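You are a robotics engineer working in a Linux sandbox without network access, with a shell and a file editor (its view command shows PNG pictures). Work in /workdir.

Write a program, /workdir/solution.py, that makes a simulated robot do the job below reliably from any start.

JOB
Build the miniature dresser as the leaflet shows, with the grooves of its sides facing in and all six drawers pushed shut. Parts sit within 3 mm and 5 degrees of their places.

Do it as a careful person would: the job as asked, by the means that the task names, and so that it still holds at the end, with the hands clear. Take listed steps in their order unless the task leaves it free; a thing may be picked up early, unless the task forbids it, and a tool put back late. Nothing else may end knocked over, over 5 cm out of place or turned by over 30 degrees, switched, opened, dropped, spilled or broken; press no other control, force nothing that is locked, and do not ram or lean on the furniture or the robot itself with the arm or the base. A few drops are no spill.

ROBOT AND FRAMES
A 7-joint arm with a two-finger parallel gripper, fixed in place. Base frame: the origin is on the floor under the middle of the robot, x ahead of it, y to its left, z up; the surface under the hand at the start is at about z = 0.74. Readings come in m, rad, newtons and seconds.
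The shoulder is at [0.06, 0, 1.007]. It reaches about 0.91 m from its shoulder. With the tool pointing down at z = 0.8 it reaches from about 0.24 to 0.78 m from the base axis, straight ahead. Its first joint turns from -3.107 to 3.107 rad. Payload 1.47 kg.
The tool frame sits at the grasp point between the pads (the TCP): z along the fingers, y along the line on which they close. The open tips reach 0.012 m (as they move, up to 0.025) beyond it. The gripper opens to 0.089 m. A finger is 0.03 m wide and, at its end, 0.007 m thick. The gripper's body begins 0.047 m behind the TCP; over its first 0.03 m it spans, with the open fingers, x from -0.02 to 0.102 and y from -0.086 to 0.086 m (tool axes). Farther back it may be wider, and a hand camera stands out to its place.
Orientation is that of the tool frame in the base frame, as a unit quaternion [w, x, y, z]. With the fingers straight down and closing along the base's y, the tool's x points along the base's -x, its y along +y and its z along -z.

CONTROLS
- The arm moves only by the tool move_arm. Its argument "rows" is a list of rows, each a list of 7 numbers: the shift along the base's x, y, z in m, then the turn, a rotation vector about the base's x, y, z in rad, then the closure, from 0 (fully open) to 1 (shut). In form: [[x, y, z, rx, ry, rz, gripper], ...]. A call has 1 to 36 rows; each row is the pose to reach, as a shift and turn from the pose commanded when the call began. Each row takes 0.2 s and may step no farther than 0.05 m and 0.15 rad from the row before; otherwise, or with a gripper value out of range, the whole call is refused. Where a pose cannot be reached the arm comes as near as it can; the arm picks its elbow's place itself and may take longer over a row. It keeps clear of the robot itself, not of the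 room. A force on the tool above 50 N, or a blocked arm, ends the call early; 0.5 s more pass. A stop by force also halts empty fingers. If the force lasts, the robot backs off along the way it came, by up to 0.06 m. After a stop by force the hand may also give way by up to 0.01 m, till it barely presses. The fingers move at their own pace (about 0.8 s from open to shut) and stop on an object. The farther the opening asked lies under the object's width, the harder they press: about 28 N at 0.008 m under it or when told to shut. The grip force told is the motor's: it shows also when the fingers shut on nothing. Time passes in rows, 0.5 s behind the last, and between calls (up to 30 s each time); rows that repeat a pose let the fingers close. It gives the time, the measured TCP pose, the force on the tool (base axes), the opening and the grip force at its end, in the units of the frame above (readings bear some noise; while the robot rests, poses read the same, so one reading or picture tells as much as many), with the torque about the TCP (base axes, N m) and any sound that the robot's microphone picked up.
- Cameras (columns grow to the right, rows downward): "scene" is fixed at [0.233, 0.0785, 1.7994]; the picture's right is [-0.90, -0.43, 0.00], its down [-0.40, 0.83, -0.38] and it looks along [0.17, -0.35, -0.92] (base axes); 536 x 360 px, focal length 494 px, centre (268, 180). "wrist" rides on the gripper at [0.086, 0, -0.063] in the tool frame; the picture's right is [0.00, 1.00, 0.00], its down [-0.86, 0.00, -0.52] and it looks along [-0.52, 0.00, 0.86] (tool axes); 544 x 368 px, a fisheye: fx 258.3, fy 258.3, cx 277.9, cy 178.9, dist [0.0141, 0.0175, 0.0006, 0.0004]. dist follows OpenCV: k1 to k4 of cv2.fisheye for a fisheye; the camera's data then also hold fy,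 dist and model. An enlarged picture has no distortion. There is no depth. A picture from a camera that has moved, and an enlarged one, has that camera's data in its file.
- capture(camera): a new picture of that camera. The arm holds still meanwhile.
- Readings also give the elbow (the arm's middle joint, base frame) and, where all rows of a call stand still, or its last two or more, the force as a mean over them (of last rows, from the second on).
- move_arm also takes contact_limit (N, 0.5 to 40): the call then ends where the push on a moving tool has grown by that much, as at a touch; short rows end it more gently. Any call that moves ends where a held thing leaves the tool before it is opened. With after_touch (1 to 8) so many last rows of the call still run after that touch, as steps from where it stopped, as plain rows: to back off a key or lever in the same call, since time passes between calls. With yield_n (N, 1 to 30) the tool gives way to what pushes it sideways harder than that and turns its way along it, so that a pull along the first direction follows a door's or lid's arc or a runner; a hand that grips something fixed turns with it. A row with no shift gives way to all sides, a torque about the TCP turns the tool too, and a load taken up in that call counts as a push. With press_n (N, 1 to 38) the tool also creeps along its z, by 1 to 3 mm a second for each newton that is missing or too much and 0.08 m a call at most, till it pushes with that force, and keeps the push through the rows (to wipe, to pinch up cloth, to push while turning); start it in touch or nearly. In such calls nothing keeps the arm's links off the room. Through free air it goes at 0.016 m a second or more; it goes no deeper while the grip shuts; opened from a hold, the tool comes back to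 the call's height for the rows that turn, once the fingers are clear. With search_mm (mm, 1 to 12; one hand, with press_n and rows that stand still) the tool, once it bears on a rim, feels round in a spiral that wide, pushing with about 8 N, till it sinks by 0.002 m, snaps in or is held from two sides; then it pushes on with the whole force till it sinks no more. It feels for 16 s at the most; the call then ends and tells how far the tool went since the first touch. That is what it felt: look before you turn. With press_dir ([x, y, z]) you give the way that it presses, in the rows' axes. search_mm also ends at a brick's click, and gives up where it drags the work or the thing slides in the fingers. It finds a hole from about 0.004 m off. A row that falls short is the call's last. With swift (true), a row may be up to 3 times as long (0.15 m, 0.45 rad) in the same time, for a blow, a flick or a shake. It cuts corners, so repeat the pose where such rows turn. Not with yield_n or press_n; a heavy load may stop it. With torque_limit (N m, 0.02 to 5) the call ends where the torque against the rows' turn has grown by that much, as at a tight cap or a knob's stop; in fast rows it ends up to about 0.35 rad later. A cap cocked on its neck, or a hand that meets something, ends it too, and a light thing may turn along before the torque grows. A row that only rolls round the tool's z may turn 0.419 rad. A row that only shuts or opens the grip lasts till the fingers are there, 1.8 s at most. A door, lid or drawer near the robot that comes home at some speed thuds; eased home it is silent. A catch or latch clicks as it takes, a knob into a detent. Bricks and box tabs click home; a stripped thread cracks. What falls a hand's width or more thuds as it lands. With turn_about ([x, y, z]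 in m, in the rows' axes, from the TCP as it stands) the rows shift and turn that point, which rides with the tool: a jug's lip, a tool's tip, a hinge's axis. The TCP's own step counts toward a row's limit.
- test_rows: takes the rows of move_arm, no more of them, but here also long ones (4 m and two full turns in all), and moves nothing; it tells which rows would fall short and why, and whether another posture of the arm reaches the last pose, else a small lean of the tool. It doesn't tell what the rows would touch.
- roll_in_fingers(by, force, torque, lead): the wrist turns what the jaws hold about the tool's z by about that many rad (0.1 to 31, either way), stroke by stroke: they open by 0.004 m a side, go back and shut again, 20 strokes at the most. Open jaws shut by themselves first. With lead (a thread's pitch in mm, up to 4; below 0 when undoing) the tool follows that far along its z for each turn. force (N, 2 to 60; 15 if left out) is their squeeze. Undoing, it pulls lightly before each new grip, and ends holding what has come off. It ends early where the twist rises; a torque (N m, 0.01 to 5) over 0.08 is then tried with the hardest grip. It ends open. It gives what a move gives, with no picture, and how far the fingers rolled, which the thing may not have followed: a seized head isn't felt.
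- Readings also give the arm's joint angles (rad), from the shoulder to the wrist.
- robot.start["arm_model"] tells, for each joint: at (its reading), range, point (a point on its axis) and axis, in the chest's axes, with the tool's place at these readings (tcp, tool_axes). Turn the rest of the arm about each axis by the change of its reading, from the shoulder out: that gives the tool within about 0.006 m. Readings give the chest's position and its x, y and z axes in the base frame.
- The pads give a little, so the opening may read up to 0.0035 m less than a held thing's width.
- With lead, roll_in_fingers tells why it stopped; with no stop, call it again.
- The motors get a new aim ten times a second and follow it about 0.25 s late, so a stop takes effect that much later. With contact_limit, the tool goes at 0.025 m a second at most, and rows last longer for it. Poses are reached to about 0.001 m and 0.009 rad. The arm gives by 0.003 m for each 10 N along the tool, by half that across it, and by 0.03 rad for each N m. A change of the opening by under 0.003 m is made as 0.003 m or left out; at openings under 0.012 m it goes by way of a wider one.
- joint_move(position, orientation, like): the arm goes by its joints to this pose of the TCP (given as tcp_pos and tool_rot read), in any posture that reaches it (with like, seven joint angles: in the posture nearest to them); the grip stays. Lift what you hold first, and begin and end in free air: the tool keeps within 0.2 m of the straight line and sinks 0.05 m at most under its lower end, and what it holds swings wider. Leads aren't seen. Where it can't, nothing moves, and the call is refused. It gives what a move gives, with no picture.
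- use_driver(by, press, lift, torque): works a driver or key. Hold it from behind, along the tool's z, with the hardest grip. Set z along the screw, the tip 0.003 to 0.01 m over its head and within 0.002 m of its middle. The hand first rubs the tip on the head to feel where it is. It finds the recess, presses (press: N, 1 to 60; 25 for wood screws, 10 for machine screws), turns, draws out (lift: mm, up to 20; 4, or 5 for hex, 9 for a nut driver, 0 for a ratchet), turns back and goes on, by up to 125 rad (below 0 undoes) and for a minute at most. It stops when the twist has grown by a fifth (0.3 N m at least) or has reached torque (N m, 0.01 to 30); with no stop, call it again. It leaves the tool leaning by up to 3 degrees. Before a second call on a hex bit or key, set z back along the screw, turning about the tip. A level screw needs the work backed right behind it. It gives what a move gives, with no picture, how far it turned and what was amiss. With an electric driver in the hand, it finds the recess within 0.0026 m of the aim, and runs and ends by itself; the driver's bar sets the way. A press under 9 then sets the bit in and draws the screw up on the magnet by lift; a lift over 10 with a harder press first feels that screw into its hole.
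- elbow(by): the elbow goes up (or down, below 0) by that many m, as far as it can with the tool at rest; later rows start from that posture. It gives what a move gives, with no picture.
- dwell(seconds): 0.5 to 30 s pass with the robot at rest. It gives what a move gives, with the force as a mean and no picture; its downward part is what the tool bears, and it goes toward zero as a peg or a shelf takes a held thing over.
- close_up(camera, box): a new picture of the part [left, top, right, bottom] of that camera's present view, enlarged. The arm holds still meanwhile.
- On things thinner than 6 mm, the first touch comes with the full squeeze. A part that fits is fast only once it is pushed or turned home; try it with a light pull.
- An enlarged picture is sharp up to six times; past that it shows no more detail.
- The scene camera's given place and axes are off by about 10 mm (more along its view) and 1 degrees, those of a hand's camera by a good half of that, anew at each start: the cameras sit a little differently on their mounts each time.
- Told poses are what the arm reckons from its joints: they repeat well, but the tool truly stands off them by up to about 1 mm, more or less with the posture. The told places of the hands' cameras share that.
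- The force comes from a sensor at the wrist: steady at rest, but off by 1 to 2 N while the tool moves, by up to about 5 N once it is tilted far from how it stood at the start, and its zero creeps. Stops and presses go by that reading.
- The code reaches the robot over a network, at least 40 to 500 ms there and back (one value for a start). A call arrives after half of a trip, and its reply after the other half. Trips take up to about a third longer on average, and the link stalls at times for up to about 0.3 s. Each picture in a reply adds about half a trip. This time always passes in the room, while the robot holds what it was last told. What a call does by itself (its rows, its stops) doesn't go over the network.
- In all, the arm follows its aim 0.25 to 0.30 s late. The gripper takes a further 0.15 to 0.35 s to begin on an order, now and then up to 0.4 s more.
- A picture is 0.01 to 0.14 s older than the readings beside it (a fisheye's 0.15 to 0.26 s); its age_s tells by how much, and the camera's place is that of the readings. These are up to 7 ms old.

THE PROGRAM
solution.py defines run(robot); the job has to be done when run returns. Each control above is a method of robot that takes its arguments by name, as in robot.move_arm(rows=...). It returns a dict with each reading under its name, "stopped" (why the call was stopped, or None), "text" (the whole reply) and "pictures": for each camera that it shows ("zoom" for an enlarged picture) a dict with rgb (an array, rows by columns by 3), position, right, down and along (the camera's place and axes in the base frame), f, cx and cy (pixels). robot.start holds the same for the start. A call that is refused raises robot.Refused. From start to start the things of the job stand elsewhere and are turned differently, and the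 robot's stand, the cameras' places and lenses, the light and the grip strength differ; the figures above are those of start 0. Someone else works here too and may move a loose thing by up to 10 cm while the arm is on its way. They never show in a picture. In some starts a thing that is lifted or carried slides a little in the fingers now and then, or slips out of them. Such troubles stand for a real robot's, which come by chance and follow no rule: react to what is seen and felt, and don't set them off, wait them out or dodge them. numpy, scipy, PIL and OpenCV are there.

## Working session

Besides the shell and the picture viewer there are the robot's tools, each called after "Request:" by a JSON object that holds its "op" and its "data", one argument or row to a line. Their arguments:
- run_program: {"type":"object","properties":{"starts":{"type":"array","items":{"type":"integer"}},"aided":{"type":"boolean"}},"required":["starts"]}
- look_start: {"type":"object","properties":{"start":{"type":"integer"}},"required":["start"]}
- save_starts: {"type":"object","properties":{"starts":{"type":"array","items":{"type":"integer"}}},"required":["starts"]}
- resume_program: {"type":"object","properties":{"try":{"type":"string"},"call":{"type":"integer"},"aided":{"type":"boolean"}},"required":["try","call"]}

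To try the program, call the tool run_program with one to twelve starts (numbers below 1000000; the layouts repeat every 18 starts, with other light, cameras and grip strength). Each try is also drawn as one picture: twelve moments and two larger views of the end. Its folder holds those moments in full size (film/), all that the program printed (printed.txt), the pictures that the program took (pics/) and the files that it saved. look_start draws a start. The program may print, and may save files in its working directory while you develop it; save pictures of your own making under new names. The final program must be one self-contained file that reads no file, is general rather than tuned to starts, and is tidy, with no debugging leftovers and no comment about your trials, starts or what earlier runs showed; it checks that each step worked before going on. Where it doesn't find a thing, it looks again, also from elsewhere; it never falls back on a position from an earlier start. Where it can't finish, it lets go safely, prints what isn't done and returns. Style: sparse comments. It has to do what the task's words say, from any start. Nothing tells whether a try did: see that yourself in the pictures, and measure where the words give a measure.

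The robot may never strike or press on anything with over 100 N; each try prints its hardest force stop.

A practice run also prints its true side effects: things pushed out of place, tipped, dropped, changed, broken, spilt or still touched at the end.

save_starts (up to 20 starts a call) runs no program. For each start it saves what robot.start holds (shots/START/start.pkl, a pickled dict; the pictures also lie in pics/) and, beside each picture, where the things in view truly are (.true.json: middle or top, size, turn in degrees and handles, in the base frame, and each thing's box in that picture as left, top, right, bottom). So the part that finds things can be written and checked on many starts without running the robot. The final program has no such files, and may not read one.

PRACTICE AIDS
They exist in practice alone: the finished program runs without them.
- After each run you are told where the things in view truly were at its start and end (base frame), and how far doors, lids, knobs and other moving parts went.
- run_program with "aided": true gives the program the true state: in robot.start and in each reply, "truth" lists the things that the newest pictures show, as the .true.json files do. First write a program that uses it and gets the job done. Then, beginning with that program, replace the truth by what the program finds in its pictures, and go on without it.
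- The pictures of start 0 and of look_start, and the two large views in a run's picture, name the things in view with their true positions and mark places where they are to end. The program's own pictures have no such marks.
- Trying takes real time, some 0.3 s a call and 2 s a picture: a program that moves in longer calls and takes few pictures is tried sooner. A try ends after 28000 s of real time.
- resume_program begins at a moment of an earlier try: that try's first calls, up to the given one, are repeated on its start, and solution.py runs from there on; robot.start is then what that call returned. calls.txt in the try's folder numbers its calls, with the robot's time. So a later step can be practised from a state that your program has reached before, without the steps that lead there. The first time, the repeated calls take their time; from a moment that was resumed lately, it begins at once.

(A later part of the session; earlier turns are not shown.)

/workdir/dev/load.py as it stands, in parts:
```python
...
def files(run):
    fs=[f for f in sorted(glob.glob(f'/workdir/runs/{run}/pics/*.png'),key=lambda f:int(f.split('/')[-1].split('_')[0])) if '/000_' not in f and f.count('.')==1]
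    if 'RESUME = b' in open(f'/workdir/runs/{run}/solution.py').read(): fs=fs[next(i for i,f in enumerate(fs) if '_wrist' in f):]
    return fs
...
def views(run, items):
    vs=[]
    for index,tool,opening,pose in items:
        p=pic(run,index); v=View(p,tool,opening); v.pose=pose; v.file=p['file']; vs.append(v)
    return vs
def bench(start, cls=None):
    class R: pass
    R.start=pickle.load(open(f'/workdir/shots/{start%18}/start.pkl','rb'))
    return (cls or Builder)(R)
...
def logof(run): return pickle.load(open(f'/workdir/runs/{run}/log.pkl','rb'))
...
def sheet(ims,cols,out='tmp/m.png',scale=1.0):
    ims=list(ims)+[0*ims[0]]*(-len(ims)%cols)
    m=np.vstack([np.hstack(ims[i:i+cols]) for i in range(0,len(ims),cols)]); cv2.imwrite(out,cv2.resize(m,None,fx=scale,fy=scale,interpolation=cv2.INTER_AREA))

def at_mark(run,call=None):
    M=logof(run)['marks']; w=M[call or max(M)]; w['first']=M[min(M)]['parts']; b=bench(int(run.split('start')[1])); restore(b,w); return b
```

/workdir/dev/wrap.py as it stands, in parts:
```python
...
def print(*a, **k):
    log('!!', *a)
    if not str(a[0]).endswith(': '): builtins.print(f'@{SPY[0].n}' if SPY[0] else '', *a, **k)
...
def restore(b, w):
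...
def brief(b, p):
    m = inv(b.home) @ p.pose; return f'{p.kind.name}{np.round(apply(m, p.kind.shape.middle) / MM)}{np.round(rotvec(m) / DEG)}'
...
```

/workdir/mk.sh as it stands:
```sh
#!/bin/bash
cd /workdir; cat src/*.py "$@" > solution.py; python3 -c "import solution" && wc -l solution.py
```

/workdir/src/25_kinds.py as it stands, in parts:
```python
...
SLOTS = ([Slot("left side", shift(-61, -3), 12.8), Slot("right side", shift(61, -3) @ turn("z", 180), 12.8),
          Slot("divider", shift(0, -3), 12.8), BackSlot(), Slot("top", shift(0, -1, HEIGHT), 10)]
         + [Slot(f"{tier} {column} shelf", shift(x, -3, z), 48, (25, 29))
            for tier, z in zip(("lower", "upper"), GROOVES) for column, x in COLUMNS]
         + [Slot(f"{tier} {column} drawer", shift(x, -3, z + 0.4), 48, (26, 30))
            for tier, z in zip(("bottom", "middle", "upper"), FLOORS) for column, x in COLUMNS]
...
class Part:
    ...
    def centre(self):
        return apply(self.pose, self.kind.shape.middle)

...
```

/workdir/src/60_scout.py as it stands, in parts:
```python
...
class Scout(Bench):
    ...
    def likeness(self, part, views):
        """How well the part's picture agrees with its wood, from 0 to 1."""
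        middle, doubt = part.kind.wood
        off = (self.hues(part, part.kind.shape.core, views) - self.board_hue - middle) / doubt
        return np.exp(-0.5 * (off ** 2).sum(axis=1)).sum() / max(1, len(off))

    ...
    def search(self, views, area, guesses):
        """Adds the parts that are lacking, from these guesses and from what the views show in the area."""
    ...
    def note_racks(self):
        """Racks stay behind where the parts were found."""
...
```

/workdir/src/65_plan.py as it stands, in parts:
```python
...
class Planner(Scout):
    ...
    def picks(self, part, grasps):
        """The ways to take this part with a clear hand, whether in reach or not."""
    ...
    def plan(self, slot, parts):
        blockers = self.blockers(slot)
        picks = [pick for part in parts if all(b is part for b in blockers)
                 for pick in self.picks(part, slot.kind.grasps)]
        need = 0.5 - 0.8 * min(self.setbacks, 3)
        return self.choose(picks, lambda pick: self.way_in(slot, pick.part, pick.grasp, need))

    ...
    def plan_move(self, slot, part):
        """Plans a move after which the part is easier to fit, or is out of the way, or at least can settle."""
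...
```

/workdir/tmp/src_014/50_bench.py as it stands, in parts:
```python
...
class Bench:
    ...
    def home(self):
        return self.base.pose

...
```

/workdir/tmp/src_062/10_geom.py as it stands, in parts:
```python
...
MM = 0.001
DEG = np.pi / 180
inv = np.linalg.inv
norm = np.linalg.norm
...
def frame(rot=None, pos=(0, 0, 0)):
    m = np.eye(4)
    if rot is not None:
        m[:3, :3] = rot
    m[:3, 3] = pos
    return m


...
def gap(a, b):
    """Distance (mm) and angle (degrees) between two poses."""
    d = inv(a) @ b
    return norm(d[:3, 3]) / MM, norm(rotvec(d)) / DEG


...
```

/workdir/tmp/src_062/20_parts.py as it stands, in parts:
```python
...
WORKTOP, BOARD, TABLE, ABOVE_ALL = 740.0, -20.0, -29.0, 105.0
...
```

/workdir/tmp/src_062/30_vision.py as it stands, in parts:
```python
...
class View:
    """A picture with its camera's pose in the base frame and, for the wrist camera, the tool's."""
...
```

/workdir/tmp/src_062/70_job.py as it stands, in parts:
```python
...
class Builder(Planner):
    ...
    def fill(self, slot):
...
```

View /workdir/runs/062_start145/film.png

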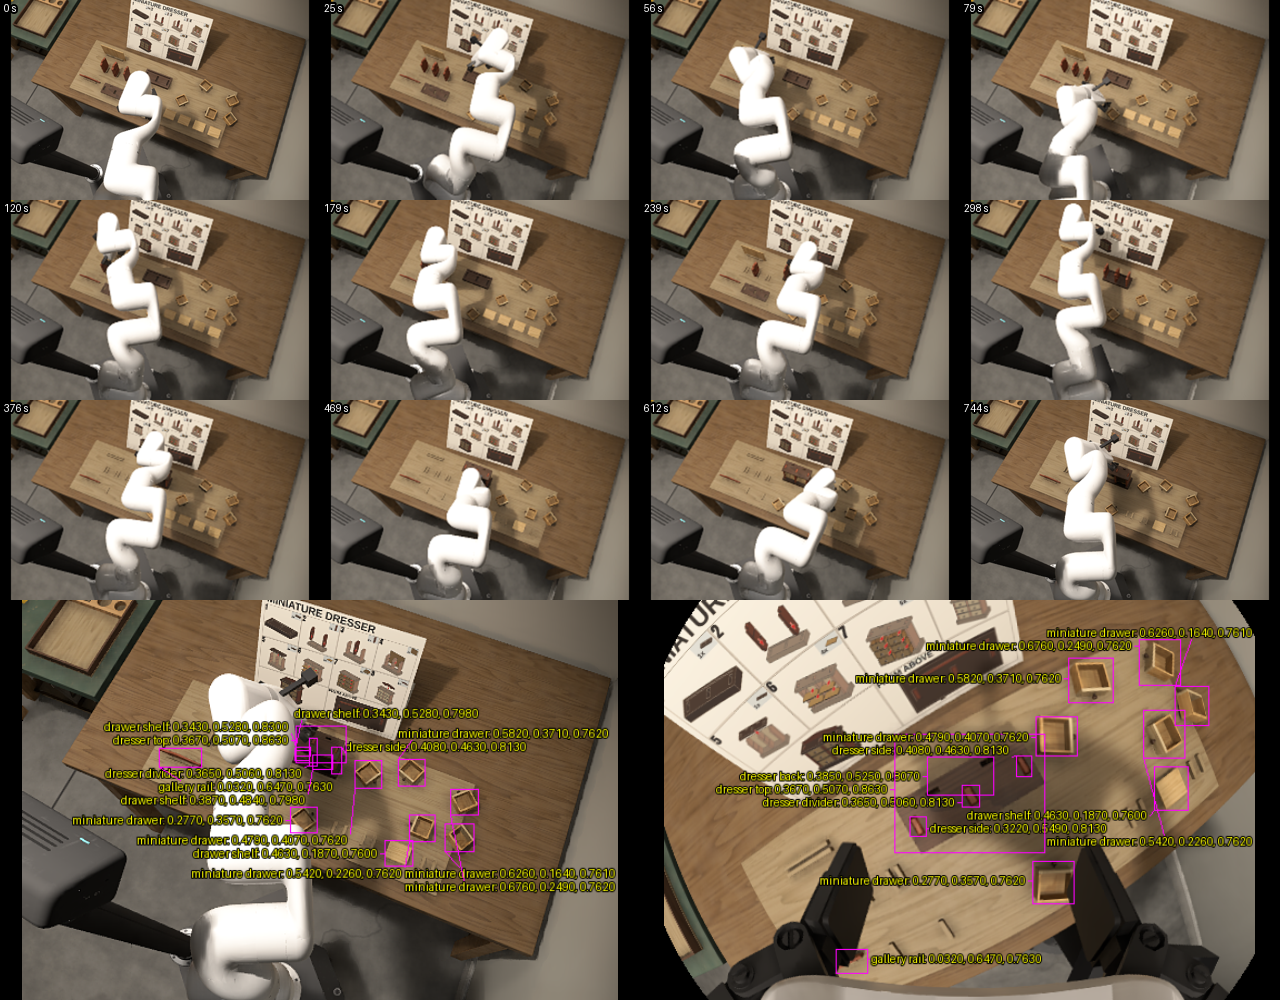

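```bash
cd /workdir && cat dev/wrap.py dev/load.py dev/resume.py dev/x_next.py; cat tmp/t_plan.py tmp/t_search.py
```

```text
# ---- development only
import time, pickle, os, traceback, builtins
np.set_printoptions(precision=2, suppress=True, linewidth=250)
RESUME = None; LOG = []; SPY = [None]; COUNT = [0]; FITS = {}; MARKS = {}; SAVE = [True]
def log(*a):
    if SPY[0] is None: return
    with open('log.txt', 'a') as f: builtins.print(*a, file=f)
def print(*a, **k):
    log('!!', *a)
    if not str(a[0]).endswith(': '): builtins.print(f'@{SPY[0].n}' if SPY[0] else '', *a, **k)
class Spy:
    def __init__(self, robot):
        self.r, self.start, self.Refused, self.n, self.truth = robot, robot.start, robot.Refused, 0, robot.start.get('truth')
        self.pics, self.clock = 0, 0
    def __getattr__(self, name):
        f = getattr(self.r, name)
        def call(**k):
            r = f(**k); self.n += 1; self.clock = r.get('clock', self.clock)
            if r.get('truth') is not None and r.get('pictures'): self.truth = r['truth']
            if r.get('pictures'):
                self.pics += 1
                for p in r['pictures'].values(): p['index'] = self.pics
            if 'tcp_pos' in r and (name != 'dwell' or r['stopped']):
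                log(f"  [{self.n}] {name} rows={len(k.get('rows', []))} lim={k.get('contact_limit')} t={r['clock']:.1f} p={np.array(r['tcp_pos'])*1000} F={np.array(r['wrist_force'])} w={r['gripper_width']*1000:.1f} q={np.array(r['joint angles'])} {('STOP ' + r['stopped']) if r['stopped'] else ''}")
            if 'tcp_pos' in r:
                extra = [l for l in r['text'].splitlines() if l.split(':')[0] not in r]
                if extra: log('       TEXT', extra)
            return r
        return call
def overlay(fit, tag):
    ims = {}
    for (view, shape, seen, covers), t in zip(fit.sights, getattr(fit, 'traces', [])):
        im = ims.setdefault(id(view), np.ascontiguousarray(view.rgb[..., ::-1]))
        for p in view.pixels(apply(seen(fit.d), t.points)):
            cv2.circle(im, tuple(np.int32(p * 16)), 14, (0, 255, 0), -1, cv2.LINE_AA, 4)
    for k, im in enumerate(ims.values()):
        cv2.putText(im, f'{tag} {fit.support:.2f}', (4, 530), 0, 0.6, (0, 255, 255), 2)
        cv2.imwrite(f'fit_{COUNT[0]:03d}_{k}.jpg', im, [1, 80])
_fit = Bench.fit
def fit_logged(self, parts, views, pivot, sigma, shape=None):
    f = _fit(self, parts, views, pivot, sigma, shape)
    if not SAVE[0] or SPY[0] is None: return f
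    COUNT[0] += 1
    tag = parts[0].kind.name + ('+' if len(parts) > 1 else '') + (' held' if parts[0] is self.held else '')
    log(f"  fit {COUNT[0]} @{SPY[0].n} {tag}: d={f.d[:3]/MM}{f.d[3:6]/DEG} sup={f.support:.2f} bal={f.balance:.2f} ev={f.evidence:.0f} n={f.count}")
    overlay(f, tag)
    FITS[COUNT[0]] = dict(world=world(self), parts=[([self.base] + self.parts).index(p) if p in [self.base] + self.parts else (p.kind.name, p.pose) for p in parts],
                          views=[(v.index, v.tool, v.opening, v.pose) for v in views], pivot=pivot, sigma=sigma, shape=next((n for n in ('bulk', 'front') if shape is getattr(parts[0].kind, n)), None), d=f.d)
    return f
Bench.fit = fit_logged
def world(b):
    return dict(home=b.home, site=b.site, done=[SLOTS.index(s) for s in b.done], mount=b.arm.mount, hold=b.hold, held=b.parts.index(b.held) if b.held in b.parts else None, hue=b.board_hue, racks=b.racks, stands=[(s.kind.name, s.pose) for s in b.stands], leaflet=b.leaflet.points / MM,
                parts=[(p.kind.name, p.pose, SLOTS.index(p.slot) if p.slot else None) for p in b.parts], closure=b.arm.closure, aim=b.arm.aim)
def restore(b, w):
    b.home, b.arm.mount, b.hold, b.parts, b.board_hue, b.racks = w['home'], w['mount'], w['hold'], [], w['hue'], w['racks'] if 'racks' in w else np.vstack(w['holders'] or [np.zeros((0, 3))])
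    b.place = b.base.pose = w.get('site', w['home'])
    b.done = {SLOTS[k] for k in w.get('done', [s for _, _, s in w['parts'] if s is not None])}
    for name, pose, slot in w['parts']:
        b.parts.append(Part(KINDS[name], pose)); b.parts[-1].slot = None if slot is None else SLOTS[slot]
    p = w['leaflet']; b.leaflet = leaflet(p[:, 0].min(), p[:, 0].max(), p[:, 1].min())
    b.stands = [Part(KINDS[n], p) for n, p in w.get('stands', ())]
    if w.get('first'):
        if 'stands' not in w: b.stands = [Part(KINDS[n], p) for n, p, _ in w['first'] if n in RACKED]
        now, b.parts, b.racks = b.parts, [Part(KINDS[n], p) for n, p, _ in w['first']], np.zeros((0, 3)); b.note_racks(); b.parts = now
    b.held = None if w['held'] is None else b.parts[w['held']]
    b.arm.closure, b.arm.aim = w['closure'], w['aim']
_vi = View.__init__
def view_init(self, picture, *a, **k):
    _vi(self, picture, *a, **k); self.index = picture.get('index', 0)
View.__init__ = view_init
def brief(b, p):
    m = inv(b.home) @ p.pose; return f'{p.kind.name}{np.round(apply(m, p.kind.shape.middle) / MM)}{np.round(rotvec(m) / DEG)}'
def traced(cls, name, before=None, after=None, quiet=False):
    f = getattr(cls, name)
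    def g(self, *a, **k):
        if SPY[0] is None: return f(self, *a, **k)
        if before: before(self, *a, **k)
        old = SAVE[0]; SAVE[0] = old and not quiet
        try: r = f(self, *a, **k)
        finally: SAVE[0] = old
        if after: after(self, r, *a, **k)
        return r
    setattr(cls, name, g)
def dump(): pickle.dump(dict(fits=FITS, marks=MARKS, reviews=REVIEWS), open('log.pkl', 'wb'))
REVIEWS = []
def mark(b, slot):
    MARKS[SPY[0].n] = world(b); log(f'== {slot.name} mark {SPY[0].n} t={SPY[0].clock:.0f}')
traced(Builder, 'step', before=mark)
traced(Builder, "drag", before=lambda b, p: log("!! drag", brief(b, p.part), brief(b, Part(p.part.kind, p.goal))))
traced(Builder, "approach", before=lambda b, p: log('  take', brief(b, p.part), f'cost {p.cost:.2f} room {p.room} g', np.round(p.grasp.pose[:3, 3] / MM), np.round(p.grasp.pose[:3, 2], 2), p.joints))
traced(Builder, 'make_room', before=lambda b, s: log('!! make room', s.name))
traced(Builder, 'set_down', before=lambda b, p, *a, **k: log('  set down', (inv(b.home) @ p)[:3, 3] / MM))
traced(Builder, 'push_in', after=lambda b, r, s, stop: log(f'  pushed in: out {r:.2f} stop {stop}'))
traced(Builder, 'examine', after=lambda b, r, p: log(f'  EXAMINED {p.slot.name} out {r[0]:.1f} {r[1]} site', (inv(b.home) @ b.site)[:2, 3] / MM, f'{rotvec(inv(b.home) @ b.site)[2] / DEG:.1f}'))
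traced(Builder, 'slid', quiet=True, after=lambda b, r, v, h: log(f'  slid? sup {r.support:.2f} ev {r.evidence:.0f}', (apply(inv(v.tool) @ r.pose, b.held.kind.shape.middle) - apply(h, b.held.kind.shape.middle)) / MM))
traced(Builder, 'gauge', after=lambda b, r, s, **k: log(f'  gauge {r} {b.standing(s).min():.1f} {b.standing(s).max():.1f}'))
traced(Builder, 'back_out', before=lambda b, s, c: log('!! back out', s.name, c))
traced(Bench, 'route', after=lambda b, r, *a: log(f'  route slack {r[0]:.2f} z {(r[1][0][2, 3] - b.home[2, 3]) / MM if r[1] else 0:.0f}'))
traced(Scout, 'judge', quiet=True, after=lambda b, r, p, v: r > 0.38 and log(f'    judge {brief(b, p)} {r:.2f} views {len(b.showing(p, v))} like {b.likeness(p, v):.2f}'))
traced(Scout, 'identify', quiet=True, after=lambda b, r, p, v, *a: log(f'    identify {brief(b, p)} same={r}'))
traced(Scout, 'search', before=lambda b, v, a, g: REVIEWS.append(dict(world=world(b), area=a)),
       after=lambda b, r, v, a, g: (REVIEWS[-1].update(views=[(x.index, x.tool, x.opening, x.pose) for x in v], after=world(b)), log('  FOUND', len(b.parts), *(brief(b, p) for p in b.loose))))
traced(Scout, 'get_bearings', after=lambda b, r, v: log('  bearings', b.board_hue, b.leaflet.points.min(axis=0) / MM, b.leaflet.points.max(axis=0) / MM))
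traced(Bench, 'calibrate', after=lambda b, f: log('  calib', b.arm.mount[:3, 3] / MM, rotvec(b.arm.mount) / DEG, b.home[:3, 3] / MM, rotvec(b.home) / DEG))
traced(Arm, 'repose', before=lambda a, j: np.abs(j - a.joints).max() > 0.3 and log('   planned', j))
traced(Arm, 'move', after=lambda a, r, *l, **k: r and (gap(a.aim, a.pose)[0] > 1.3 or gap(a.aim, a.pose)[1] > 0.7) and log('   OFF', (a.pose - a.aim)[:3, 3] / MM, gap(a.aim, a.pose)[1]))
def true_pose(t):
    name = t['name'].split()[-1]; P = frame(pos=t['centre']) @ turn('z', t['yaw'])
    if name == 'back': P = P @ turn('x', 3)
    return Part(KINDS[name], P @ frame(pos=-KINDS[name].bulk.middle))
def from_truth(b, truth):
    for t in truth:
        p = true_pose(t)
        if all(norm(p.centre - q.centre) > 0.02 for q in b.parts): b.parts.append(p)
def base_from_truth(truth):
    for name, off in (('dresser top', (175, 155)), ('gallery rail', (335, 137)), ('dresser divider', (215, 52))):
        for t in truth:
            if t['name'] == name: return frame(pos=(*t['centre'][:2], 0.769)) @ turn('z', t['yaw']) @ shift(*off)
_run = run
def run(robot):
    spy = SPY[0] = Spy(robot)
    if RESUME:
        spy.start = {**spy.start, **spy.dwell(seconds=0.5)}; spy.start['pictures'] = spy.capture(camera='wrist')['pictures']
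        Builder.prepare = lambda b: restore(b, pickle.loads(RESUME))
    if 'main' in globals(): Builder.assemble = main
    try: _run(spy)
    except Exception: print(traceback.format_exc()[-700:])
    print('t', spy.clock); dump()
_withdraw = Builder.withdraw
def withdraw(b):
    print('drift', (inv(b.home) @ b.site)[:2, 3] / MM, f'{rotvec(inv(b.home) @ b.site)[2] / DEG:.1f}'); _withdraw(b)
Builder.withdraw = withdraw
import sys,pickle,json,time,glob,functools
sys.path.insert(0,'/workdir')
from solution import *
import solution
from PIL import Image
@functools.cache
def files(run):
    fs=[f for f in sorted(glob.glob(f'/workdir/runs/{run}/pics/*.png'),key=lambda f:int(f.split('/')[-1].split('_')[0])) if '/000_' not in f and f.count('.')==1]
    if 'RESUME = b' in open(f'/workdir/runs/{run}/solution.py').read(): fs=fs[next(i for i,f in enumerate(fs) if '_wrist' in f):]
    return fs
def pic(run,index):
    f=files(run)[index-1]; d=json.load(open(f[:-4]+'.json')); d['rgb']=np.array(Image.open(f).convert('RGB')); d['file']=f; return d
def views(run, items):
    vs=[]
    for index,tool,opening,pose in items:
        p=pic(run,index); v=View(p,tool,opening); v.pose=pose; v.file=p['file']; vs.append(v)
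    return vs
def bench(start, cls=None):
    class R: pass
    R.start=pickle.load(open(f'/workdir/shots/{start%18}/start.pkl','rb'))
    return (cls or Builder)(R)
@functools.cache
def logof(run): return pickle.load(open(f'/workdir/runs/{run}/log.pkl','rb'))
def case(run,k):
    F=logof(run)['fits'][k]; b=bench(int(run.split('start')[1])); restore(b,F['world']); vs=views(run,F['views'])
    parts=[([b.base]+b.parts)[p] if isinstance(p,int) else Part(KINDS[p[0]],p[1]) for p in F['parts']]
    return b,parts,vs,F
def draw(fits, view, colours=((0,255,0),(0,0,255),(255,200,0)), gamma=0.7):
    im=(255*(np.ascontiguousarray(view.rgb[...,::-1])/255)**gamma).astype(np.uint8)
    for fit,c in zip(fits,colours):
        for (v,shape,seen,covers),t in zip(fit.sights,getattr(fit,'traces',[])):
            if v is view:
                for p,w in zip(v.pixels(apply(seen(fit.d),t.points)),t.weight):
                    if w>0.05: cv2.circle(im,tuple(np.int32(p*16)),12,c,-1,cv2.LINE_AA,4)
    cv2.putText(im,' '.join(f'{f.support:.2f}' for f in fits),(4,530),0,0.6,(0,255,255),2)
    return im
def sheet(ims,cols,out='tmp/m.png',scale=1.0):
    ims=list(ims)+[0*ims[0]]*(-len(ims)%cols)
    m=np.vstack([np.hstack(ims[i:i+cols]) for i in range(0,len(ims),cols)]); cv2.imwrite(out,cv2.resize(m,None,fx=scale,fy=scale,interpolation=cv2.INTER_AREA))

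def at_mark(run,call=None):
    M=logof(run)['marks']; w=M[call or max(M)]; w['first']=M[min(M)]['parts']; b=bench(int(run.split('start')[1])); restore(b,w); return b
import sys,pickle
run,call=sys.argv[1],int(sys.argv[2])
M=pickle.load(open(f'/workdir/runs/{run}/log.pkl','rb'))['marks']; w=M[call]
F=pickle.load(open(f'/workdir/runs/{sys.argv[3]}/log.pkl','rb'))['marks'] if len(sys.argv)>3 else M
w['first']=F[min(F)]['parts']
if len(sys.argv)>3: w.pop('stands',None)
open('/workdir/solution.py','a').write(f'\nRESUME = {pickle.dumps(w)!r}\n')

def main(b):
    slot = next(s for s in SLOTS if s not in b.done)
    b.fill(slot)
    print('done', [s.name for s in b.done])
from tmp.t_search import *
import sys
def plan(b,slot,run):
    M=logof(run)['marks']; first=M[min(M)]['parts']
    now, b.parts, b.racks = b.parts, [Part(KINDS[n], p) for n, p, _ in first], np.zeros((0, 3)); b.note_racks(); b.parts = now
    b.floor=TABLE; wanted=[p for p in b.loose if p.kind is slot.kind]; t=time.time()
    for name,f in (('direct',lambda:b.plan(slot,wanted)),('rack',lambda:b.plan_rack(wanted)),('move',lambda:(b.plan_move(slot,wanted[0]) or [None])[0]),('drag',lambda:b.plan_drag(wanted[0],HANDLES.get(slot.kind.name,FLAT)))):
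        p=f()
        if p: print('  ',name,type(p).__name__,round(p.cost,1),np.round(p.grasp.pose[:3,3]/MM),np.round((inv(b.home)@p.tool)[:3,2],2),f'{time.time()-t:.0f}s'); return p
    print('   NO PLAN',f'{time.time()-t:.0f}s')
if __name__=='__main__':
  for a in sys.argv[1:]:
    run,k,s=a.split(':'); b,new,vs=redo(run,int(k),2); plan(b,SLOTS[int(s)],run)
from dev.load import *
import sys
def redo(run,k,show=None):
    r=logof(run)['reviews'][k]; b=bench(int(run.split('start')[1])); restore(b,r['world']); vs=views(run,r['views'])
    b.inspect=lambda *a:None
    before=list(b.parts); seen=[]
    j=b.judge
    def judge(p,v):
        q=j(p,v); seen.append((q,brief(b,p))); return q
    b.judge=judge
    t=time.time(); b.search(vs,r['area'],[])
    new=[p for p in b.parts if p not in before]
    print(run,k,[brief(b,p) for p in new],f'{time.time()-t:.0f}s',len(seen))
    for q,s in sorted(seen,reverse=True)[:show or 0]: print(f'    {q:.2f} {s}')
    return b,new,vs
if __name__=='__main__':
    for a in sys.argv[1:]:
        run,k=a.split(':'); redo(run,int(k),6)
```

```bash
cd /workdir && cat > dev/x_upto.py <<'E'

def main(b):
    for slot in SLOTS[:UPTO]:
        if slot not in b.done: b.fill(slot)
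E
echo "UPTO = 9" > dev/p_upto.py; ./mk.sh dev/wrap.py dev/x_upto.py dev/p_upto.py
```

```text
2346 solution.py
```

Request:
{"op": "run_program", "data": {
  "starts": [145],
  "aided": true
}}

```text
start 145: the program ran to its end; ended at 596 s after 348 calls; force stops 0; side effects: none; picture: runs/063_start145/film.png
truly, at the start (base frame, m): dresser side middle [0.223, 0.576, 0.805], turned -45.0 degrees; dresser divider middle [0.177, 0.622, 0.805], turned -45.0 degrees; dresser side middle [0.131, 0.668, 0.805], turned 135.0 degrees; dresser back middle [0.2, 0.723, 0.8], turned -45.0 degrees; dresser top middle [0.132, 0.521, 0.762], turned -45.0 degrees; gallery rail middle [0.032, 0.647, 0.763], turned -45.0 degrees; drawer shelf middle [0.35, 0.301, 0.76], turned -45.0 degrees; drawer shelf middle [0.407, 0.244, 0.76], turned -45.0 degrees; drawer shelf middle [0.463, 0.187, 0.76], turned -45.0 degrees; drawer shelf middle [0.52, 0.131, 0.76], turned -45.0 degrees; miniature drawer middle [0.625, 0.165, 0.761], turned 104.0 degrees; miniature drawer middle [0.582, 0.371, 0.762], turned -66.0 degrees; miniature drawer middle [0.676, 0.249, 0.762], turned -180.0 degrees; miniature drawer middle [0.438, 0.342, 0.762], turned 2.0 degrees; miniature drawer middle [0.276, 0.335, 0.762], turned 110.0 degrees; miniature drawer middle [0.542, 0.226, 0.762], turned -137.0 degrees
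truly, at the end (base frame, m): dresser side middle [0.32, 0.55, 0.813], turned -45.0 degrees; dresser divider middle [0.364, 0.506, 0.813], turned -45.0 degrees; dresser side middle [0.407, 0.463, 0.813], turned 135.0 degrees; dresser back middle [0.383, 0.525, 0.807], turned -45.0 degrees; dresser top middle [0.365, 0.508, 0.863], turned -45.0 degrees; gallery rail middle [0.032, 0.647, 0.763], turned -45.0 degrees; drawer shelf middle [0.385, 0.485, 0.798], turned 134.0 degrees; drawer shelf middle [0.342, 0.529, 0.83], turned 134.0 degrees; drawer shelf middle [0.386, 0.485, 0.83], turned 134.0 degrees; drawer shelf middle [0.342, 0.528, 0.798], turned 135.0 degrees; miniature drawer middle [0.626, 0.164, 0.761], turned 105.0 degrees; miniature drawer middle [0.582, 0.371, 0.762], turned -66.0 degrees; miniature drawer middle [0.676, 0.249, 0.762], turned -180.0 degrees; miniature drawer middle [0.438, 0.342, 0.762], turned 2.0 degrees; miniature drawer middle [0.276, 0.335, 0.762], turned 110.0 degrees; miniature drawer middle [0.542, 0.226, 0.762], turned -137.0 degrees
@347 drift [-1.29  0.29] -0.2
@348 Not done: bottom left drawer, bottom right drawer, middle left drawer, middle right drawer, upper left drawer, upper right drawer, rail.
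@348 t 596.0
```

```bash
cd /workdir && wc -l runs/062_start145/calls.txt && sed -n '1,6p;300,460p' runs/062_start145/calls.txt | cut -c1-60 | awk '{printf "%s | ", $0} END {print ""}' | cut -c1-6000; grep -E "FOUND|judge|take|make room" runs/063_start145/log.txt | cut -c1-900 | head -70
```

```text
453 runs/062_start145/calls.txt
1 4.7 s move_arm | 2 5.8 s dwell | 3 5.9 s close_up | 4 12.7 s move_arm | 5 14.4 s move_arm | 6 15.5 s move_arm | 300 520.7 s move_arm | 301 521.9 s joint_move | 302 522.9 s move_arm | 303 524.0 s dwell | 304 524.1 s close_up | 305 526.1 s move_arm | 306 527.2 s dwell | 307 527.3 s close_up | 308 528.4 s move_arm | 309 531.0 s move_arm | 310 532.1 s dwell | 311 532.2 s close_up | 312 534.9 s move_arm | 313 536.0 s dwell | 314 536.1 s close_up | 315 538.2 s move_arm | 316 539.8 s move_arm | 317 541.5 s move_arm | 318 542.4 s move_arm | 319 546.6 s move_arm | 320 548.5 s move_arm | 321 549.9 s move_arm | 322 551.0 s dwell | 323 551.1 s close_up | 324 557.4 s move_arm | 325 558.9 s move_arm | 326 560.9 s move_arm | 327 562.7 s move_arm | 328 563.8 s dwell | 329 563.9 s close_up | 330 570.5 s move_arm | 331 571.8 s joint_move | 332 572.8 s move_arm | 333 574.0 s move_arm | 334 575.2 s dwell | 335 575.3 s close_up | 336 580.2 s move_arm | 337 581.6 s move_arm | 338 583.2 s move_arm | 339 584.3 s dwell | 340 584.4 s close_up | 341 586.4 s move_arm | 342 587.5 s dwell | 343 587.6 s close_up | 344 591.3 s move_arm | 345 592.6 s move_arm | 346 594.8 s move_arm | 347 600.6 s move_arm | 348 601.8 s move_arm | 349 603.0 s move_arm | 350 604.1 s dwell | 351 604.2 s close_up | 352 609.4 s move_arm | 353 610.6 s move_arm | 354 612.5 s move_arm | 355 613.6 s dwell | 356 613.7 s close_up | 357 617.1 s move_arm | 358 618.2 s dwell | 359 618.3 s close_up | 360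 622.0 s move_arm | 361 623.2 s move_arm | 362 625.5 s move_arm | 363 630.7 s move_arm | 364 631.9 s move_arm | 365 633.1 s move_arm | 366 634.2 s dwell | 367 634.3 s close_up | 368 639.5 s move_arm | 369 641.0 s move_arm | 370 642.6 s move_arm | 371 643.7 s dwell | 372 643.8 s close_up | 373 645.5 s move_arm | 374 646.6 s dwell | 375 646.7 s close_up | 376 650.6 s move_arm | 377 651.8 s move_arm | 378 654.0 s move_arm | 379 656.9 s move_arm | 380 658.1 s joint_move | 381 659.5 s move_arm | 382 660.6 s dwell | 383 660.8 s close_up | 384 662.8 s move_arm | 385 663.9 s dwell | 386 664.0 s close_up | 387 665.9 s move_arm | 388 667.0 s dwell | 389 667.1 s close_up | 390 670.0 s move_arm | 391 671.0 s dwell | 392 671.1 s close_up | 393 674.4 s move_arm | 394 675.5 s dwell | 395 675.6 s close_up | 396 677.3 s move_arm | 397 678.4 s dwell | 398 678.5 s close_up | 399 680.2 s move_arm | 400 681.3 s dwell | 401 681.5 s close_up | 402 683.7 s move_arm | 403 684.8 s dwell | 404 684.9 s close_up | 405 688.3 s move_arm | 406 689.4 s dwell | 407 689.5 s close_up | 408 691.2 s move_arm | 409 692.3 s dwell | 410 692.5 s close_up | 411 694.3 s move_arm | 412 695.4 s dwell | 413 695.5 s close_up | 414 697.7 s move_arm | 415 698.9 s dwell | 416 699.0 s close_up | 417 702.3 s move_arm | 418 703.6 s dwell | 419 703.7 s close_up | 420 705.4 s move_arm | 421 706.5 s dwell | 422 706.6 s close_up | 423 708.3 s move_arm | 424 709.4 s dwell | 425 709.5 s close_up | 426 711.7 s move_arm | 427 712.8 s dwell | 428 712.9 s close_up | 429 716.2 s move_arm | 430 717.3 s dwell | 431 717.4 s close_up | 432 719.7 s move_arm | 433 720.8 s dwell | 434 720.9 s close_up | 435 723.4 s move_arm | 436 724.5 s dwell | 437 724.6 s close_up | 438 726.8 s move_arm | 439 727.9 s dwell | 440 728.0 s close_up | 441 731.2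 s move_arm | 442 732.4 s dwell | 443 732.4 s close_up | 444 734.2 s move_arm | 445 735.3 s dwell | 446 735.6 s close_up | 447 737.0 s move_arm | 448 738.2 s dwell | 449 738.3 s close_up | 450 740.5 s move_arm | 451 741.6 s dwell | 452 741.7 s close_up | 453 744.3 s move_arm | 
    judge side[-213.  -54.   37.][0. 0. 0.] 0.59 views 4 like 0.71
    judge side[-279.  -55.   37.][-0. -0. -0.] 0.70 views 3 like 0.69
    judge side[-150.  -54.   36.][  -1.   -0. -180.] 0.61 views 2 like 0.65
    judge divider[-278.  -55.   37.][-0. -0.  0.] 0.55 views 3 like 0.70
    judge divider[-214.  -54.   36.][-0.  0. -0.] 0.72 views 4 like 0.70
    judge divider[-150.  -53.   36.][ 1. -1. -0.] 0.50 views 2 like 0.65
    judge back[-270.   33.   31.][ 4.  0. -0.] 0.64 views 2 like 0.84
    judge back[ 418. -132.   31.][  3.  -4. -89.] 0.40 views 1 like 0.69
    judge back[-310.   30.   31.][ 5. -0. -0.] 0.45 views 1 like 0.79
    judge back[-212.   34.   31.][ 5. -0. -1.] 0.40 views 2 like 0.62
    judge back[-237.   33.   31.][ 3.  0. -0.] 0.42 views 2 like 0.73
    judge back[ 418. -175.   30.][  5.  -2. -90.] 0.42 views 1 like 0.76
    judge top[-174. -157.   -6.][-0. -0. -0.] 0.67 views 2 like 0.77
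    judge shelf[250.  62.  -8.][ -0.   1. -21.] 0.49 views 2 like 0.65
    judge shelf[ 215. -157.   -8.][  -0.    0. -180.] 0.64 views 3 like 0.76
    judge shelf[330. -74.  -8.][ 0.  0. 88.] 0.46 views 4 like 0.61
    judge shelf[ 136. -157.   -9.][ 0.  0. -0.] 0.60 views 4 like 0.70
    judge shelf[415.  40.  -8.][-0. -0. 44.] 0.44 views 1 like 0.76
    judge shelf[165. -64.  -7.][ 1. -2. 47.] 0.47 views 4 like 0.65
    judge shelf[  57. -190.   -8.][ -1.  -0. 155.] 0.44 views 2 like 0.63
    judge shelf[ 295. -156.   -9.][ 0. -1. -0.] 0.57 views 4 like 0.80
    judge shelf[ 375. -156.   -8.][0. 0. 0.] 0.58 views 3 like 0.78
    judge drawer[405.  35.  -7.][ 1.  0. 46.] 0.67 views 2 like 0.66
    judge drawer[251.  62.  -7.][  0.   0. -21.] 0.72 views 4 like 0.58
    judge drawer[328. -73.  -7.][ 1.  1. 88.] 0.62 views 4 like 0.56
    judge drawer[  57. -189.   -7.][  1.  -0. 155.] 0.70 views 4 like 0.54
    judge drawer[166. -63.  -7.][ 0.  0. 47.] 0.74 views 4 like 0.56
    judge drawer[425. -60.  -9.][ 1.  3. 61.] 0.40 views 3 like 0.55
    judge rail[-335. -139.   -5.][  0.  -2. 180.] 0.67 views 4 like 0.61
    judge drawer[165. -63.  -7.][ 0.  0. 47.] 0.74 views 4 like 0.56
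    judge divider[-214.  -54.   36.][  0.  -0. 180.] 0.74 views 6 like 0.56
    judge drawer[251.  62.  -7.][  0.   0. -21.] 0.72 views 4 like 0.58
    judge drawer[  58. -189.   -7.][  1.  -0. 155.] 0.70 views 4 like 0.54
    judge side[-279.  -54.   36.][ -0.  -0. 180.] 0.76 views 6 like 0.63
    judge drawer[405.  35.  -7.][   0.   -0. -135.] 0.76 views 2 like 0.65
    judge rail[-334. -139.   -5.][ 2. -0. -0.] 0.66 views 6 like 0.58
    judge top[-174. -157.   -6.][  0. 180.  -0.] 0.67 views 2 like 0.79
    judge shelf[ 216. -157.   -9.][0. 0. 0.] 0.68 views 3 like 0.77
    judge back[-270.   33.   31.][-176.    0.   -0.] 0.61 views 3 like 0.62
    judge drawer[329. -73.  -8.][  0.   0. -92.] 0.69 views 4 like 0.59
    judge side[-150.  -54.   36.][-0.  0. -0.] 0.76 views 6 like 0.56
    judge shelf[ 136. -157.   -9.][ 1.  0. -0.] 0.60 views 4 like 0.70
    judge shelf[ 376. -156.   -9.][-179.   -0.    0.] 0.63 views 3 like 0.79
    judge shelf[ 296. -156.  -10.][  0. 180.   2.] 0.56 views 4 like 0.79
    judge drawer[430. -61. -15.][  -1.   -0. -118.] 0.40 views 3 like 0.53
    judge drawer[ 214. -146.    2.][ 71. -71.  69.] 0.41 views 4 like 0.75
    judge drawer[ 433. -168.    5.][  0. -91.   0.] 0.40 views 1 like 0.64
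    judge drawer[425. -60. -10.][  91. -154.   -1.] 0.45 views 3 like 0.51
    judge drawer[ 384. -165.   10.][ 82.  30. -31.] 0.40 views 4 like 0.71
    judge drawer[ 213. -148.   13.][  -5. -122. -128.] 0.39 views 6 like 0.76
    judge drawer[425. -62.  -7.][ 13.   9. 150.] 0.59 views 2 like 0.58
    judge drawer[424. -61.  -8.][ 19.   6. 149.] 0.73 views 2 like 0.56
  FOUND 16 drawer[165. -63.  -7.][ 0.  0. 47.] divider[-214.  -54.   36.][  0.  -0. 180.] drawer[251.  62.  -7.][  0.   0. -21.] drawer[  58. -189.   -7.][  1.  -0. 155.] side[-279.  -54.   36.][ -0.  -0. 180.] drawer[405.  35.  -7.][   0.   -0. -135.] rail[-334. -139.   -5.][ 2. -0. -0.] top[-174. -157.   -6.][  0. 180.  -0.] shelf[ 216. -157.   -9.][0. 0. 0.] back[-270.   33.   31.][-176.    0.   -0.] drawer[329. -73.  -8.][  0.   0. -92.] side[-150.  -54.   36.][-0.  0. -0.] shelf[ 136. -157.   -9.][ 1.  0. -0.] shelf[ 376. -156.   -9.][-179.   -0.    0.] shelf[ 296. -156.  -10.][  0. 180.   2.] drawer[424. -61.  -8.][ 19.   6. 149.]
  take side[-150.  -54.   36.][-0.  0. -0.] cost 0.11 room 9 g [ 0.  0. 81.] [ 0.  0. -1.] [1.29 0.49 0.   1.57 0.   1.08 2.09]
  take side[-279.  -54.   36.][ -0.  -0. 180.] cost 0.10 room 9 g [ 0.  0. 81.] [ 0.  0. -1.] [ 1.47  0.8  -0.    1.07 -0.01  1.28  2.26]
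  take divider[-214.  -54.   36.][  0.  -0. 180.] cost 0.09 room 9 g [ 0.  0. 81.] [ 0.  0. -1.] [ 1.38  0.62 -0.    1.37 -0.    1.16  2.18]
  take back[-270.   33.   31.][-176.    0.   -0.] cost 0.49 room 9 g [31.  0. 93.] [ 0.  0. -1.] [ 1.36  0.99 -0.01  0.74 -0.03  1.36  2.16]
  take top[-174. -157.   -6.][  0. 180.  -0.] cost 1.14 room 9 g [ 0.  0. 22.] [ 0.  0. -1.] [ 1.43  0.34  0.    1.98  0.    0.82 -0.92]
  take shelf[ 376. -156.   -9.][-179.   -0.    0.] cost 0.45 room 7 g [  0. -27.  16.] [ 0.    0.17 -0.98] [ 0.34  0.4  -0.01  1.89 -0.08  1.01 -0.39]
  take shelf[ 136. -157.   -9.][ 1.  0. -0.] cost 0.80 room 7 g [  0. -27.  16.] [ 0.    0.17 -0.98] [0.8  0.25 0.   2.11 0.01 0.95 0.01]
  take shelf[ 216. -157.   -9.][0. 0. 0.] cost 0.61 room 9 g [  0. -27.  16.] [ 0.    0.17 -0.98] [ 0.64  0.26 -0.    2.08 -0.03  0.96 -0.13]
  take shelf[ 296. -156.  -10.][  0. 180.   2.] cost 0.87 room 9 g [  0. -27.  16.] [ 0.    0.17 -0.98] [ 0.48  0.3  -0.    2.03 -0.06  0.95 -0.26]
```

```bash
cd /workdir && cat > tmp/r145.py <<'E'
from dev.load import *
A,B='063_start145','062_start145'
r=logof(A)['reviews'][0]; b=bench(145); restore(b,r['world'])
va=views(A,r['views']); print([i[0] for i in r['views']])
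vs=[]
for v,it in zip(va,r['views']):
    p=pic(B,it[0]); w=View(p,None); d=w.told@inv(v.told); print(it[0],np.round(gap(w.told,v.told),1),end='; ')
    w.tool,w.opening,w.pose=d@v.tool,v.opening,d@v.pose; vs.append(w)
print()
vs=vs[:10]
b.inspect=lambda p,v,d: print('   inspect',brief(b,p),d)
j=b.judge
def judge(p,v):
    q=j(p,v)
    if q>0.38 and p.kind.name in('shelf','drawer'): print(f'  {q:.2f}',brief(b,p),f'like {b.likeness(p,v):.2f}')
    return q
b.judge=judge
b.search(vs,r['area'],[])
print([brief(b,p) for p in b.parts])
E
python3 -m tmp.r145
```

```text
 [7, 8, 9, 10, 11, 12, 13, 14, 15, 16, 17, 18, 19, 20, 21]
 7 [0.3 0.1];  8 [2.1 0.3];  9 [1.3 0.3];  10 [0.8 0.1];  11 [0.5 0.3];  12 [0.6 0.2];  13 [1.2 0.5];  14 [0.6 0.5];  15 [0.8 0.3];  16 [0.7 0.3];  17 [62.4  0.2];  18 [64.6  0.1];  19 [58.1 24.9];  20 [141.9  65.1];  21 [358.5  90.6]; Traceback (most recent call last):
  File "<frozen runpy>", line 203, in _run_module_as_main
  File "<frozen runpy>", line 88, in _run_code
  File "/workdir/tmp/r145.py", line 9, in <module>
    print()
    ~~~~~^^
  File "/workdir/solution.py", line 2219, in print
    if not str(a[0]).endswith(': '): builtins.print(f'@{SPY[0].n}' if SPY[0] else '', *a, **k)
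               ~^^^
IndexError: tuple index out of range
```

```bash
cd /workdir && sed -i "s/^print()/print('')/" tmp/r145.py && python3 -m tmp.r145
```

```text
 [7, 8, 9, 10, 11, 12, 13, 14, 15, 16, 17, 18, 19, 20, 21]
 7 [0.3 0.1];  8 [2.1 0.3];  9 [1.3 0.3];  10 [0.8 0.1];  11 [0.5 0.3];  12 [0.6 0.2];  13 [1.2 0.5];  14 [0.6 0.5];  15 [0.8 0.3];  16 [0.7 0.3];  17 [62.4  0.2];  18 [64.6  0.1];  19 [58.1 24.9];  20 [141.9  65.1];  21 [358.5  90.6];  
   0.48 shelf[250.  62.  -8.][  1.   0. 159.] like 0.61
   0.61 shelf[ 215. -157.   -9.][ 0. -1.  0.] like 0.77
   0.60 shelf[ 136. -157.   -9.][ 0.  0. -0.] like 0.70
   0.43 shelf[403.  36.  -7.][   0.   -1. -135.] like 0.76
   0.41 shelf[166. -63.  -9.][ 1. -0. 48.] like 0.66
   0.48 shelf[330. -74.  -8.][ 0.  0. 88.] like 0.60
   0.53 shelf[ 295. -155.   -8.][-1. -0. -0.] like 0.80
   0.62 shelf[ 376. -156.   -9.][ 0. -0.  0.] like 0.79
   0.66 drawer[405.  35.  -7.][ 1.  0. 46.] like 0.66
   0.72 drawer[251.  62.  -7.][  0.   0. -21.] like 0.58
   0.63 drawer[328. -73.  -7.][ 1.  1. 88.] like 0.56
   0.69 drawer[  57. -189.   -7.][  1.  -0. 155.] like 0.56
   0.73 drawer[166. -63.  -7.][ 0. -0. 47.] like 0.57
    inspect drawer[166. -63.  -7.][ 0. -0. 47.] False
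   0.74 drawer[166. -63.  -7.][ 0.  0. 47.] like 0.57
    inspect side[-150.  -54.   36.][-0.  0. -0.] False
    inspect drawer[251.  62.  -7.][  0.   0. -21.] False
   0.71 drawer[251.  62.  -7.][  0.   0. -21.] like 0.58
    inspect divider[-214.  -54.   37.][  0.   0. 180.] False
    inspect drawer[  57. -189.   -7.][  1.  -0. 155.] False
   0.69 drawer[  58. -189.   -7.][  1.  -0. 155.] like 0.56
    inspect side[-279.  -55.   37.][ 0. -0. -0.] False
    inspect rail[-335. -139.   -5.][ 1.  0. -0.] False
    inspect drawer[405.  35.  -7.][ 1.  0. 46.] False
   0.75 drawer[405.  35.  -7.][   0.   -0. -135.] like 0.65
    inspect back[-270.   33.   31.][ 4.  0. -0.] False
    inspect drawer[328. -73.  -7.][ 1.  1. 88.] False
   0.77 drawer[329. -73.  -7.][ -0.   0. -92.] like 0.60
    inspect shelf[ 376. -156.   -9.][ 0. -0.  0.] False
   0.60 shelf[ 376. -156.   -9.][0. 0. 0.] like 0.79
    inspect shelf[ 215. -157.   -9.][ 0. -1.  0.] False
   0.62 shelf[ 215. -157.  -10.][ 1. -2.  0.] like 0.76
    inspect shelf[ 136. -157.   -9.][ 0.  0. -0.] False
   0.61 shelf[ 136. -157.   -9.][ 1.  1. -0.] like 0.70
    inspect top[-174. -157.   -6.][ 0. -0. -0.] False
   0.55 shelf[ 296. -156.  -11.][ -1.   7. 180.] like 0.79
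   0.39 shelf[ 396. -159.  -19.][ -0.  -0. -90.] like 0.43
   0.54 shelf[ 296. -155.   -9.][  2.   8. 178.] like 0.79
   0.38 shelf[ 135. -151.  -18.][38.  4. -5.] like 0.73
   0.48 shelf[-258.   38.    3.][   0. -107. -144.] like 0.89
   0.41 shelf[431. -58.  -6.][-12.  23.  55.] like 0.56
   0.56 shelf[ 296. -156.   -9.][   3.    3. -180.] like 0.80
   0.44 shelf[429. -59.  -0.][-19.  37.  55.] like 0.57
   0.38 shelf[ 150. -156.    5.][  76.    0. -163.] like 0.64
   0.40 shelf[ 242. -156.   -8.][  69.   -0. -166.] like 0.49
   0.39 drawer[435. -56.  -5.][-87. -57. -97.] like 0.57
   0.42 drawer[ 433. -168.    3.][ -0. -91.   0.] like 0.63
   0.51 drawer[425. -60. -10.][  85. -145.   -5.] like 0.57
   0.40 drawer[ 142. -156.  -10.][ -0. 176.  -1.] like 0.67
   0.40 drawer[ 213. -148.   11.][  -6. -124. -126.] like 0.77
   0.59 drawer[425. -62.  -7.][ 13.   9. 150.] like 0.59
   0.40 drawer[429. -57.  -9.][ -4. -20. 149.] like 0.53
    inspect drawer[425. -62.  -7.][ 13.   9. 150.] False
   0.72 drawer[424. -61.  -8.][ 19.   6. 149.] like 0.56
    inspect shelf[ 296. -156.   -9.][   3.    3. -180.] False
   0.57 shelf[ 296. -156.   -9.][-178.   -0.   -2.] like 0.80
 ['drawer[166. -63.  -7.][ 0.  0. 47.]', 'side[-150.  -54.   36.][-0.  0. -0.]', 'drawer[251.  62.  -7.][  0.   0. -21.]', 'divider[-214.  -54.   36.][-0.  0. -0.]', 'drawer[  58. -189.   -7.][  1.  -0. 155.]', 'side[-279.  -55.   37.][ -0.  -0. 180.]', 'rail[-335. -139.   -4.][ 2.  0. -0.]', 'drawer[405.  35.  -7.][   0.   -0. -135.]', 'back[-270.   33.   31.][ 3. -0. -0.]', 'drawer[329. -73.  -7.][ -0.   0. -92.]', 'shelf[ 376. -156.   -9.][0. 0. 0.]', 'shelf[ 215. -157.  -10.][ 1. -2.  0.]', 'shelf[ 136. -157.   -9.][ 1.  1. -0.]', 'top[-174. -157.   -6.][ 0.  0. -0.]', 'drawer[424. -61.  -8.][ 19.   6. 149.]',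 'shelf[ 296. -156.   -9.][-178.   -0.   -2.]']
```

```bash
cd /workdir && cat > tmp/r145b.py <<'E'
from dev.load import *
A='063_start145'
M=logof(A)['marks']; ks=sorted(M)
for k in ks:
    b=at_mark(A,k)
    if sum(p.kind.name=='shelf' for p in b.loose)==1: break
print(k)
slot=SLOTS[8]
sh=next(p for p in b.loose if p.kind.name=='shelf'); p0=sh.pose
print(brief(b,sh))
for c,rv in (((296,-156,-11),(-1,7,180)),((296,-155,-9),(2,8,178)),((296,-156,-9),(3,3,-180)),((296,-156,-9),(0,0,90)),((296,-156,-10),(0,0,90))):
    b=at_mark(A,k); sh=next(p for p in b.loose if p.kind.name=='shelf')
    sh.pose=b.home@frame(Rotation.from_rotvec(np.array(rv)*DEG).as_matrix(),np.array(c)*MM)
    n=len(b.racks); now=b.parts; b.parts=[sh]; 
    keep=norm(b.racks[:,:2]-sh.centre[:2],axis=1)>0.035; b.racks=b.racks[keep]; b.note_racks(); b.parts=now
    b.floor=TABLE
    pk=b.plan(slot,[sh]); print(c,rv,'direct',pk and round(pk.cost,2), [round(p.cost,1) for p in b.picks(sh,sh.kind.grasps)])
    if not pk: print('  move',b.plan_move(slot,sh) is not None)
E
python3 -m tmp.r145b; python3 - <<'E'
import sys; sys.path.insert(0,'/workdir')
from dev.load import *
fs=files('062_start145'); print(len(fs))
ims=[cv2.resize(cv2.imread(fs[i]),(320,320)) for i in list(range(16,28))]
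sheet(ims,4)
E
```

```text
 310
 shelf[ 296. -156.  -10.][  0. 180.   2.]
 (296, -156, -11) (-1, 7, 180) direct 1.33 [np.float64(1.7), np.float64(2.0), np.float64(2.2), np.float64(2.5), np.float64(0.1), np.float64(0.4), np.float64(0.7), np.float64(1.0)]
 (296, -155, -9) (2, 8, 178) direct 1.28 [np.float64(1.6), np.float64(1.9), np.float64(2.0), np.float64(2.2), np.float64(0.0), np.float64(0.4), np.float64(0.4), np.float64(1.0)]
 (296, -156, -9) (3, 3, -180) direct 0.94 [np.float64(0.2), np.float64(0.4), np.float64(0.9), np.float64(1.0), np.float64(1.4), np.float64(1.4), np.float64(1.9), np.float64(1.2)]
 (296, -156, -9) (0, 0, 90) direct 0.76 [np.float64(0.2), np.float64(0.4), np.float64(1.0), np.float64(1.0), np.float64(0.2), np.float64(0.4), np.float64(1.0), np.float64(1.0)]
 (296, -156, -10) (0, 0, 90) direct 1.19 [np.float64(0.6), np.float64(0.6), np.float64(1.6), np.float64(1.0), np.float64(0.6), np.float64(0.6), np.float64(1.6), np.float64(1.0)]
 108
```

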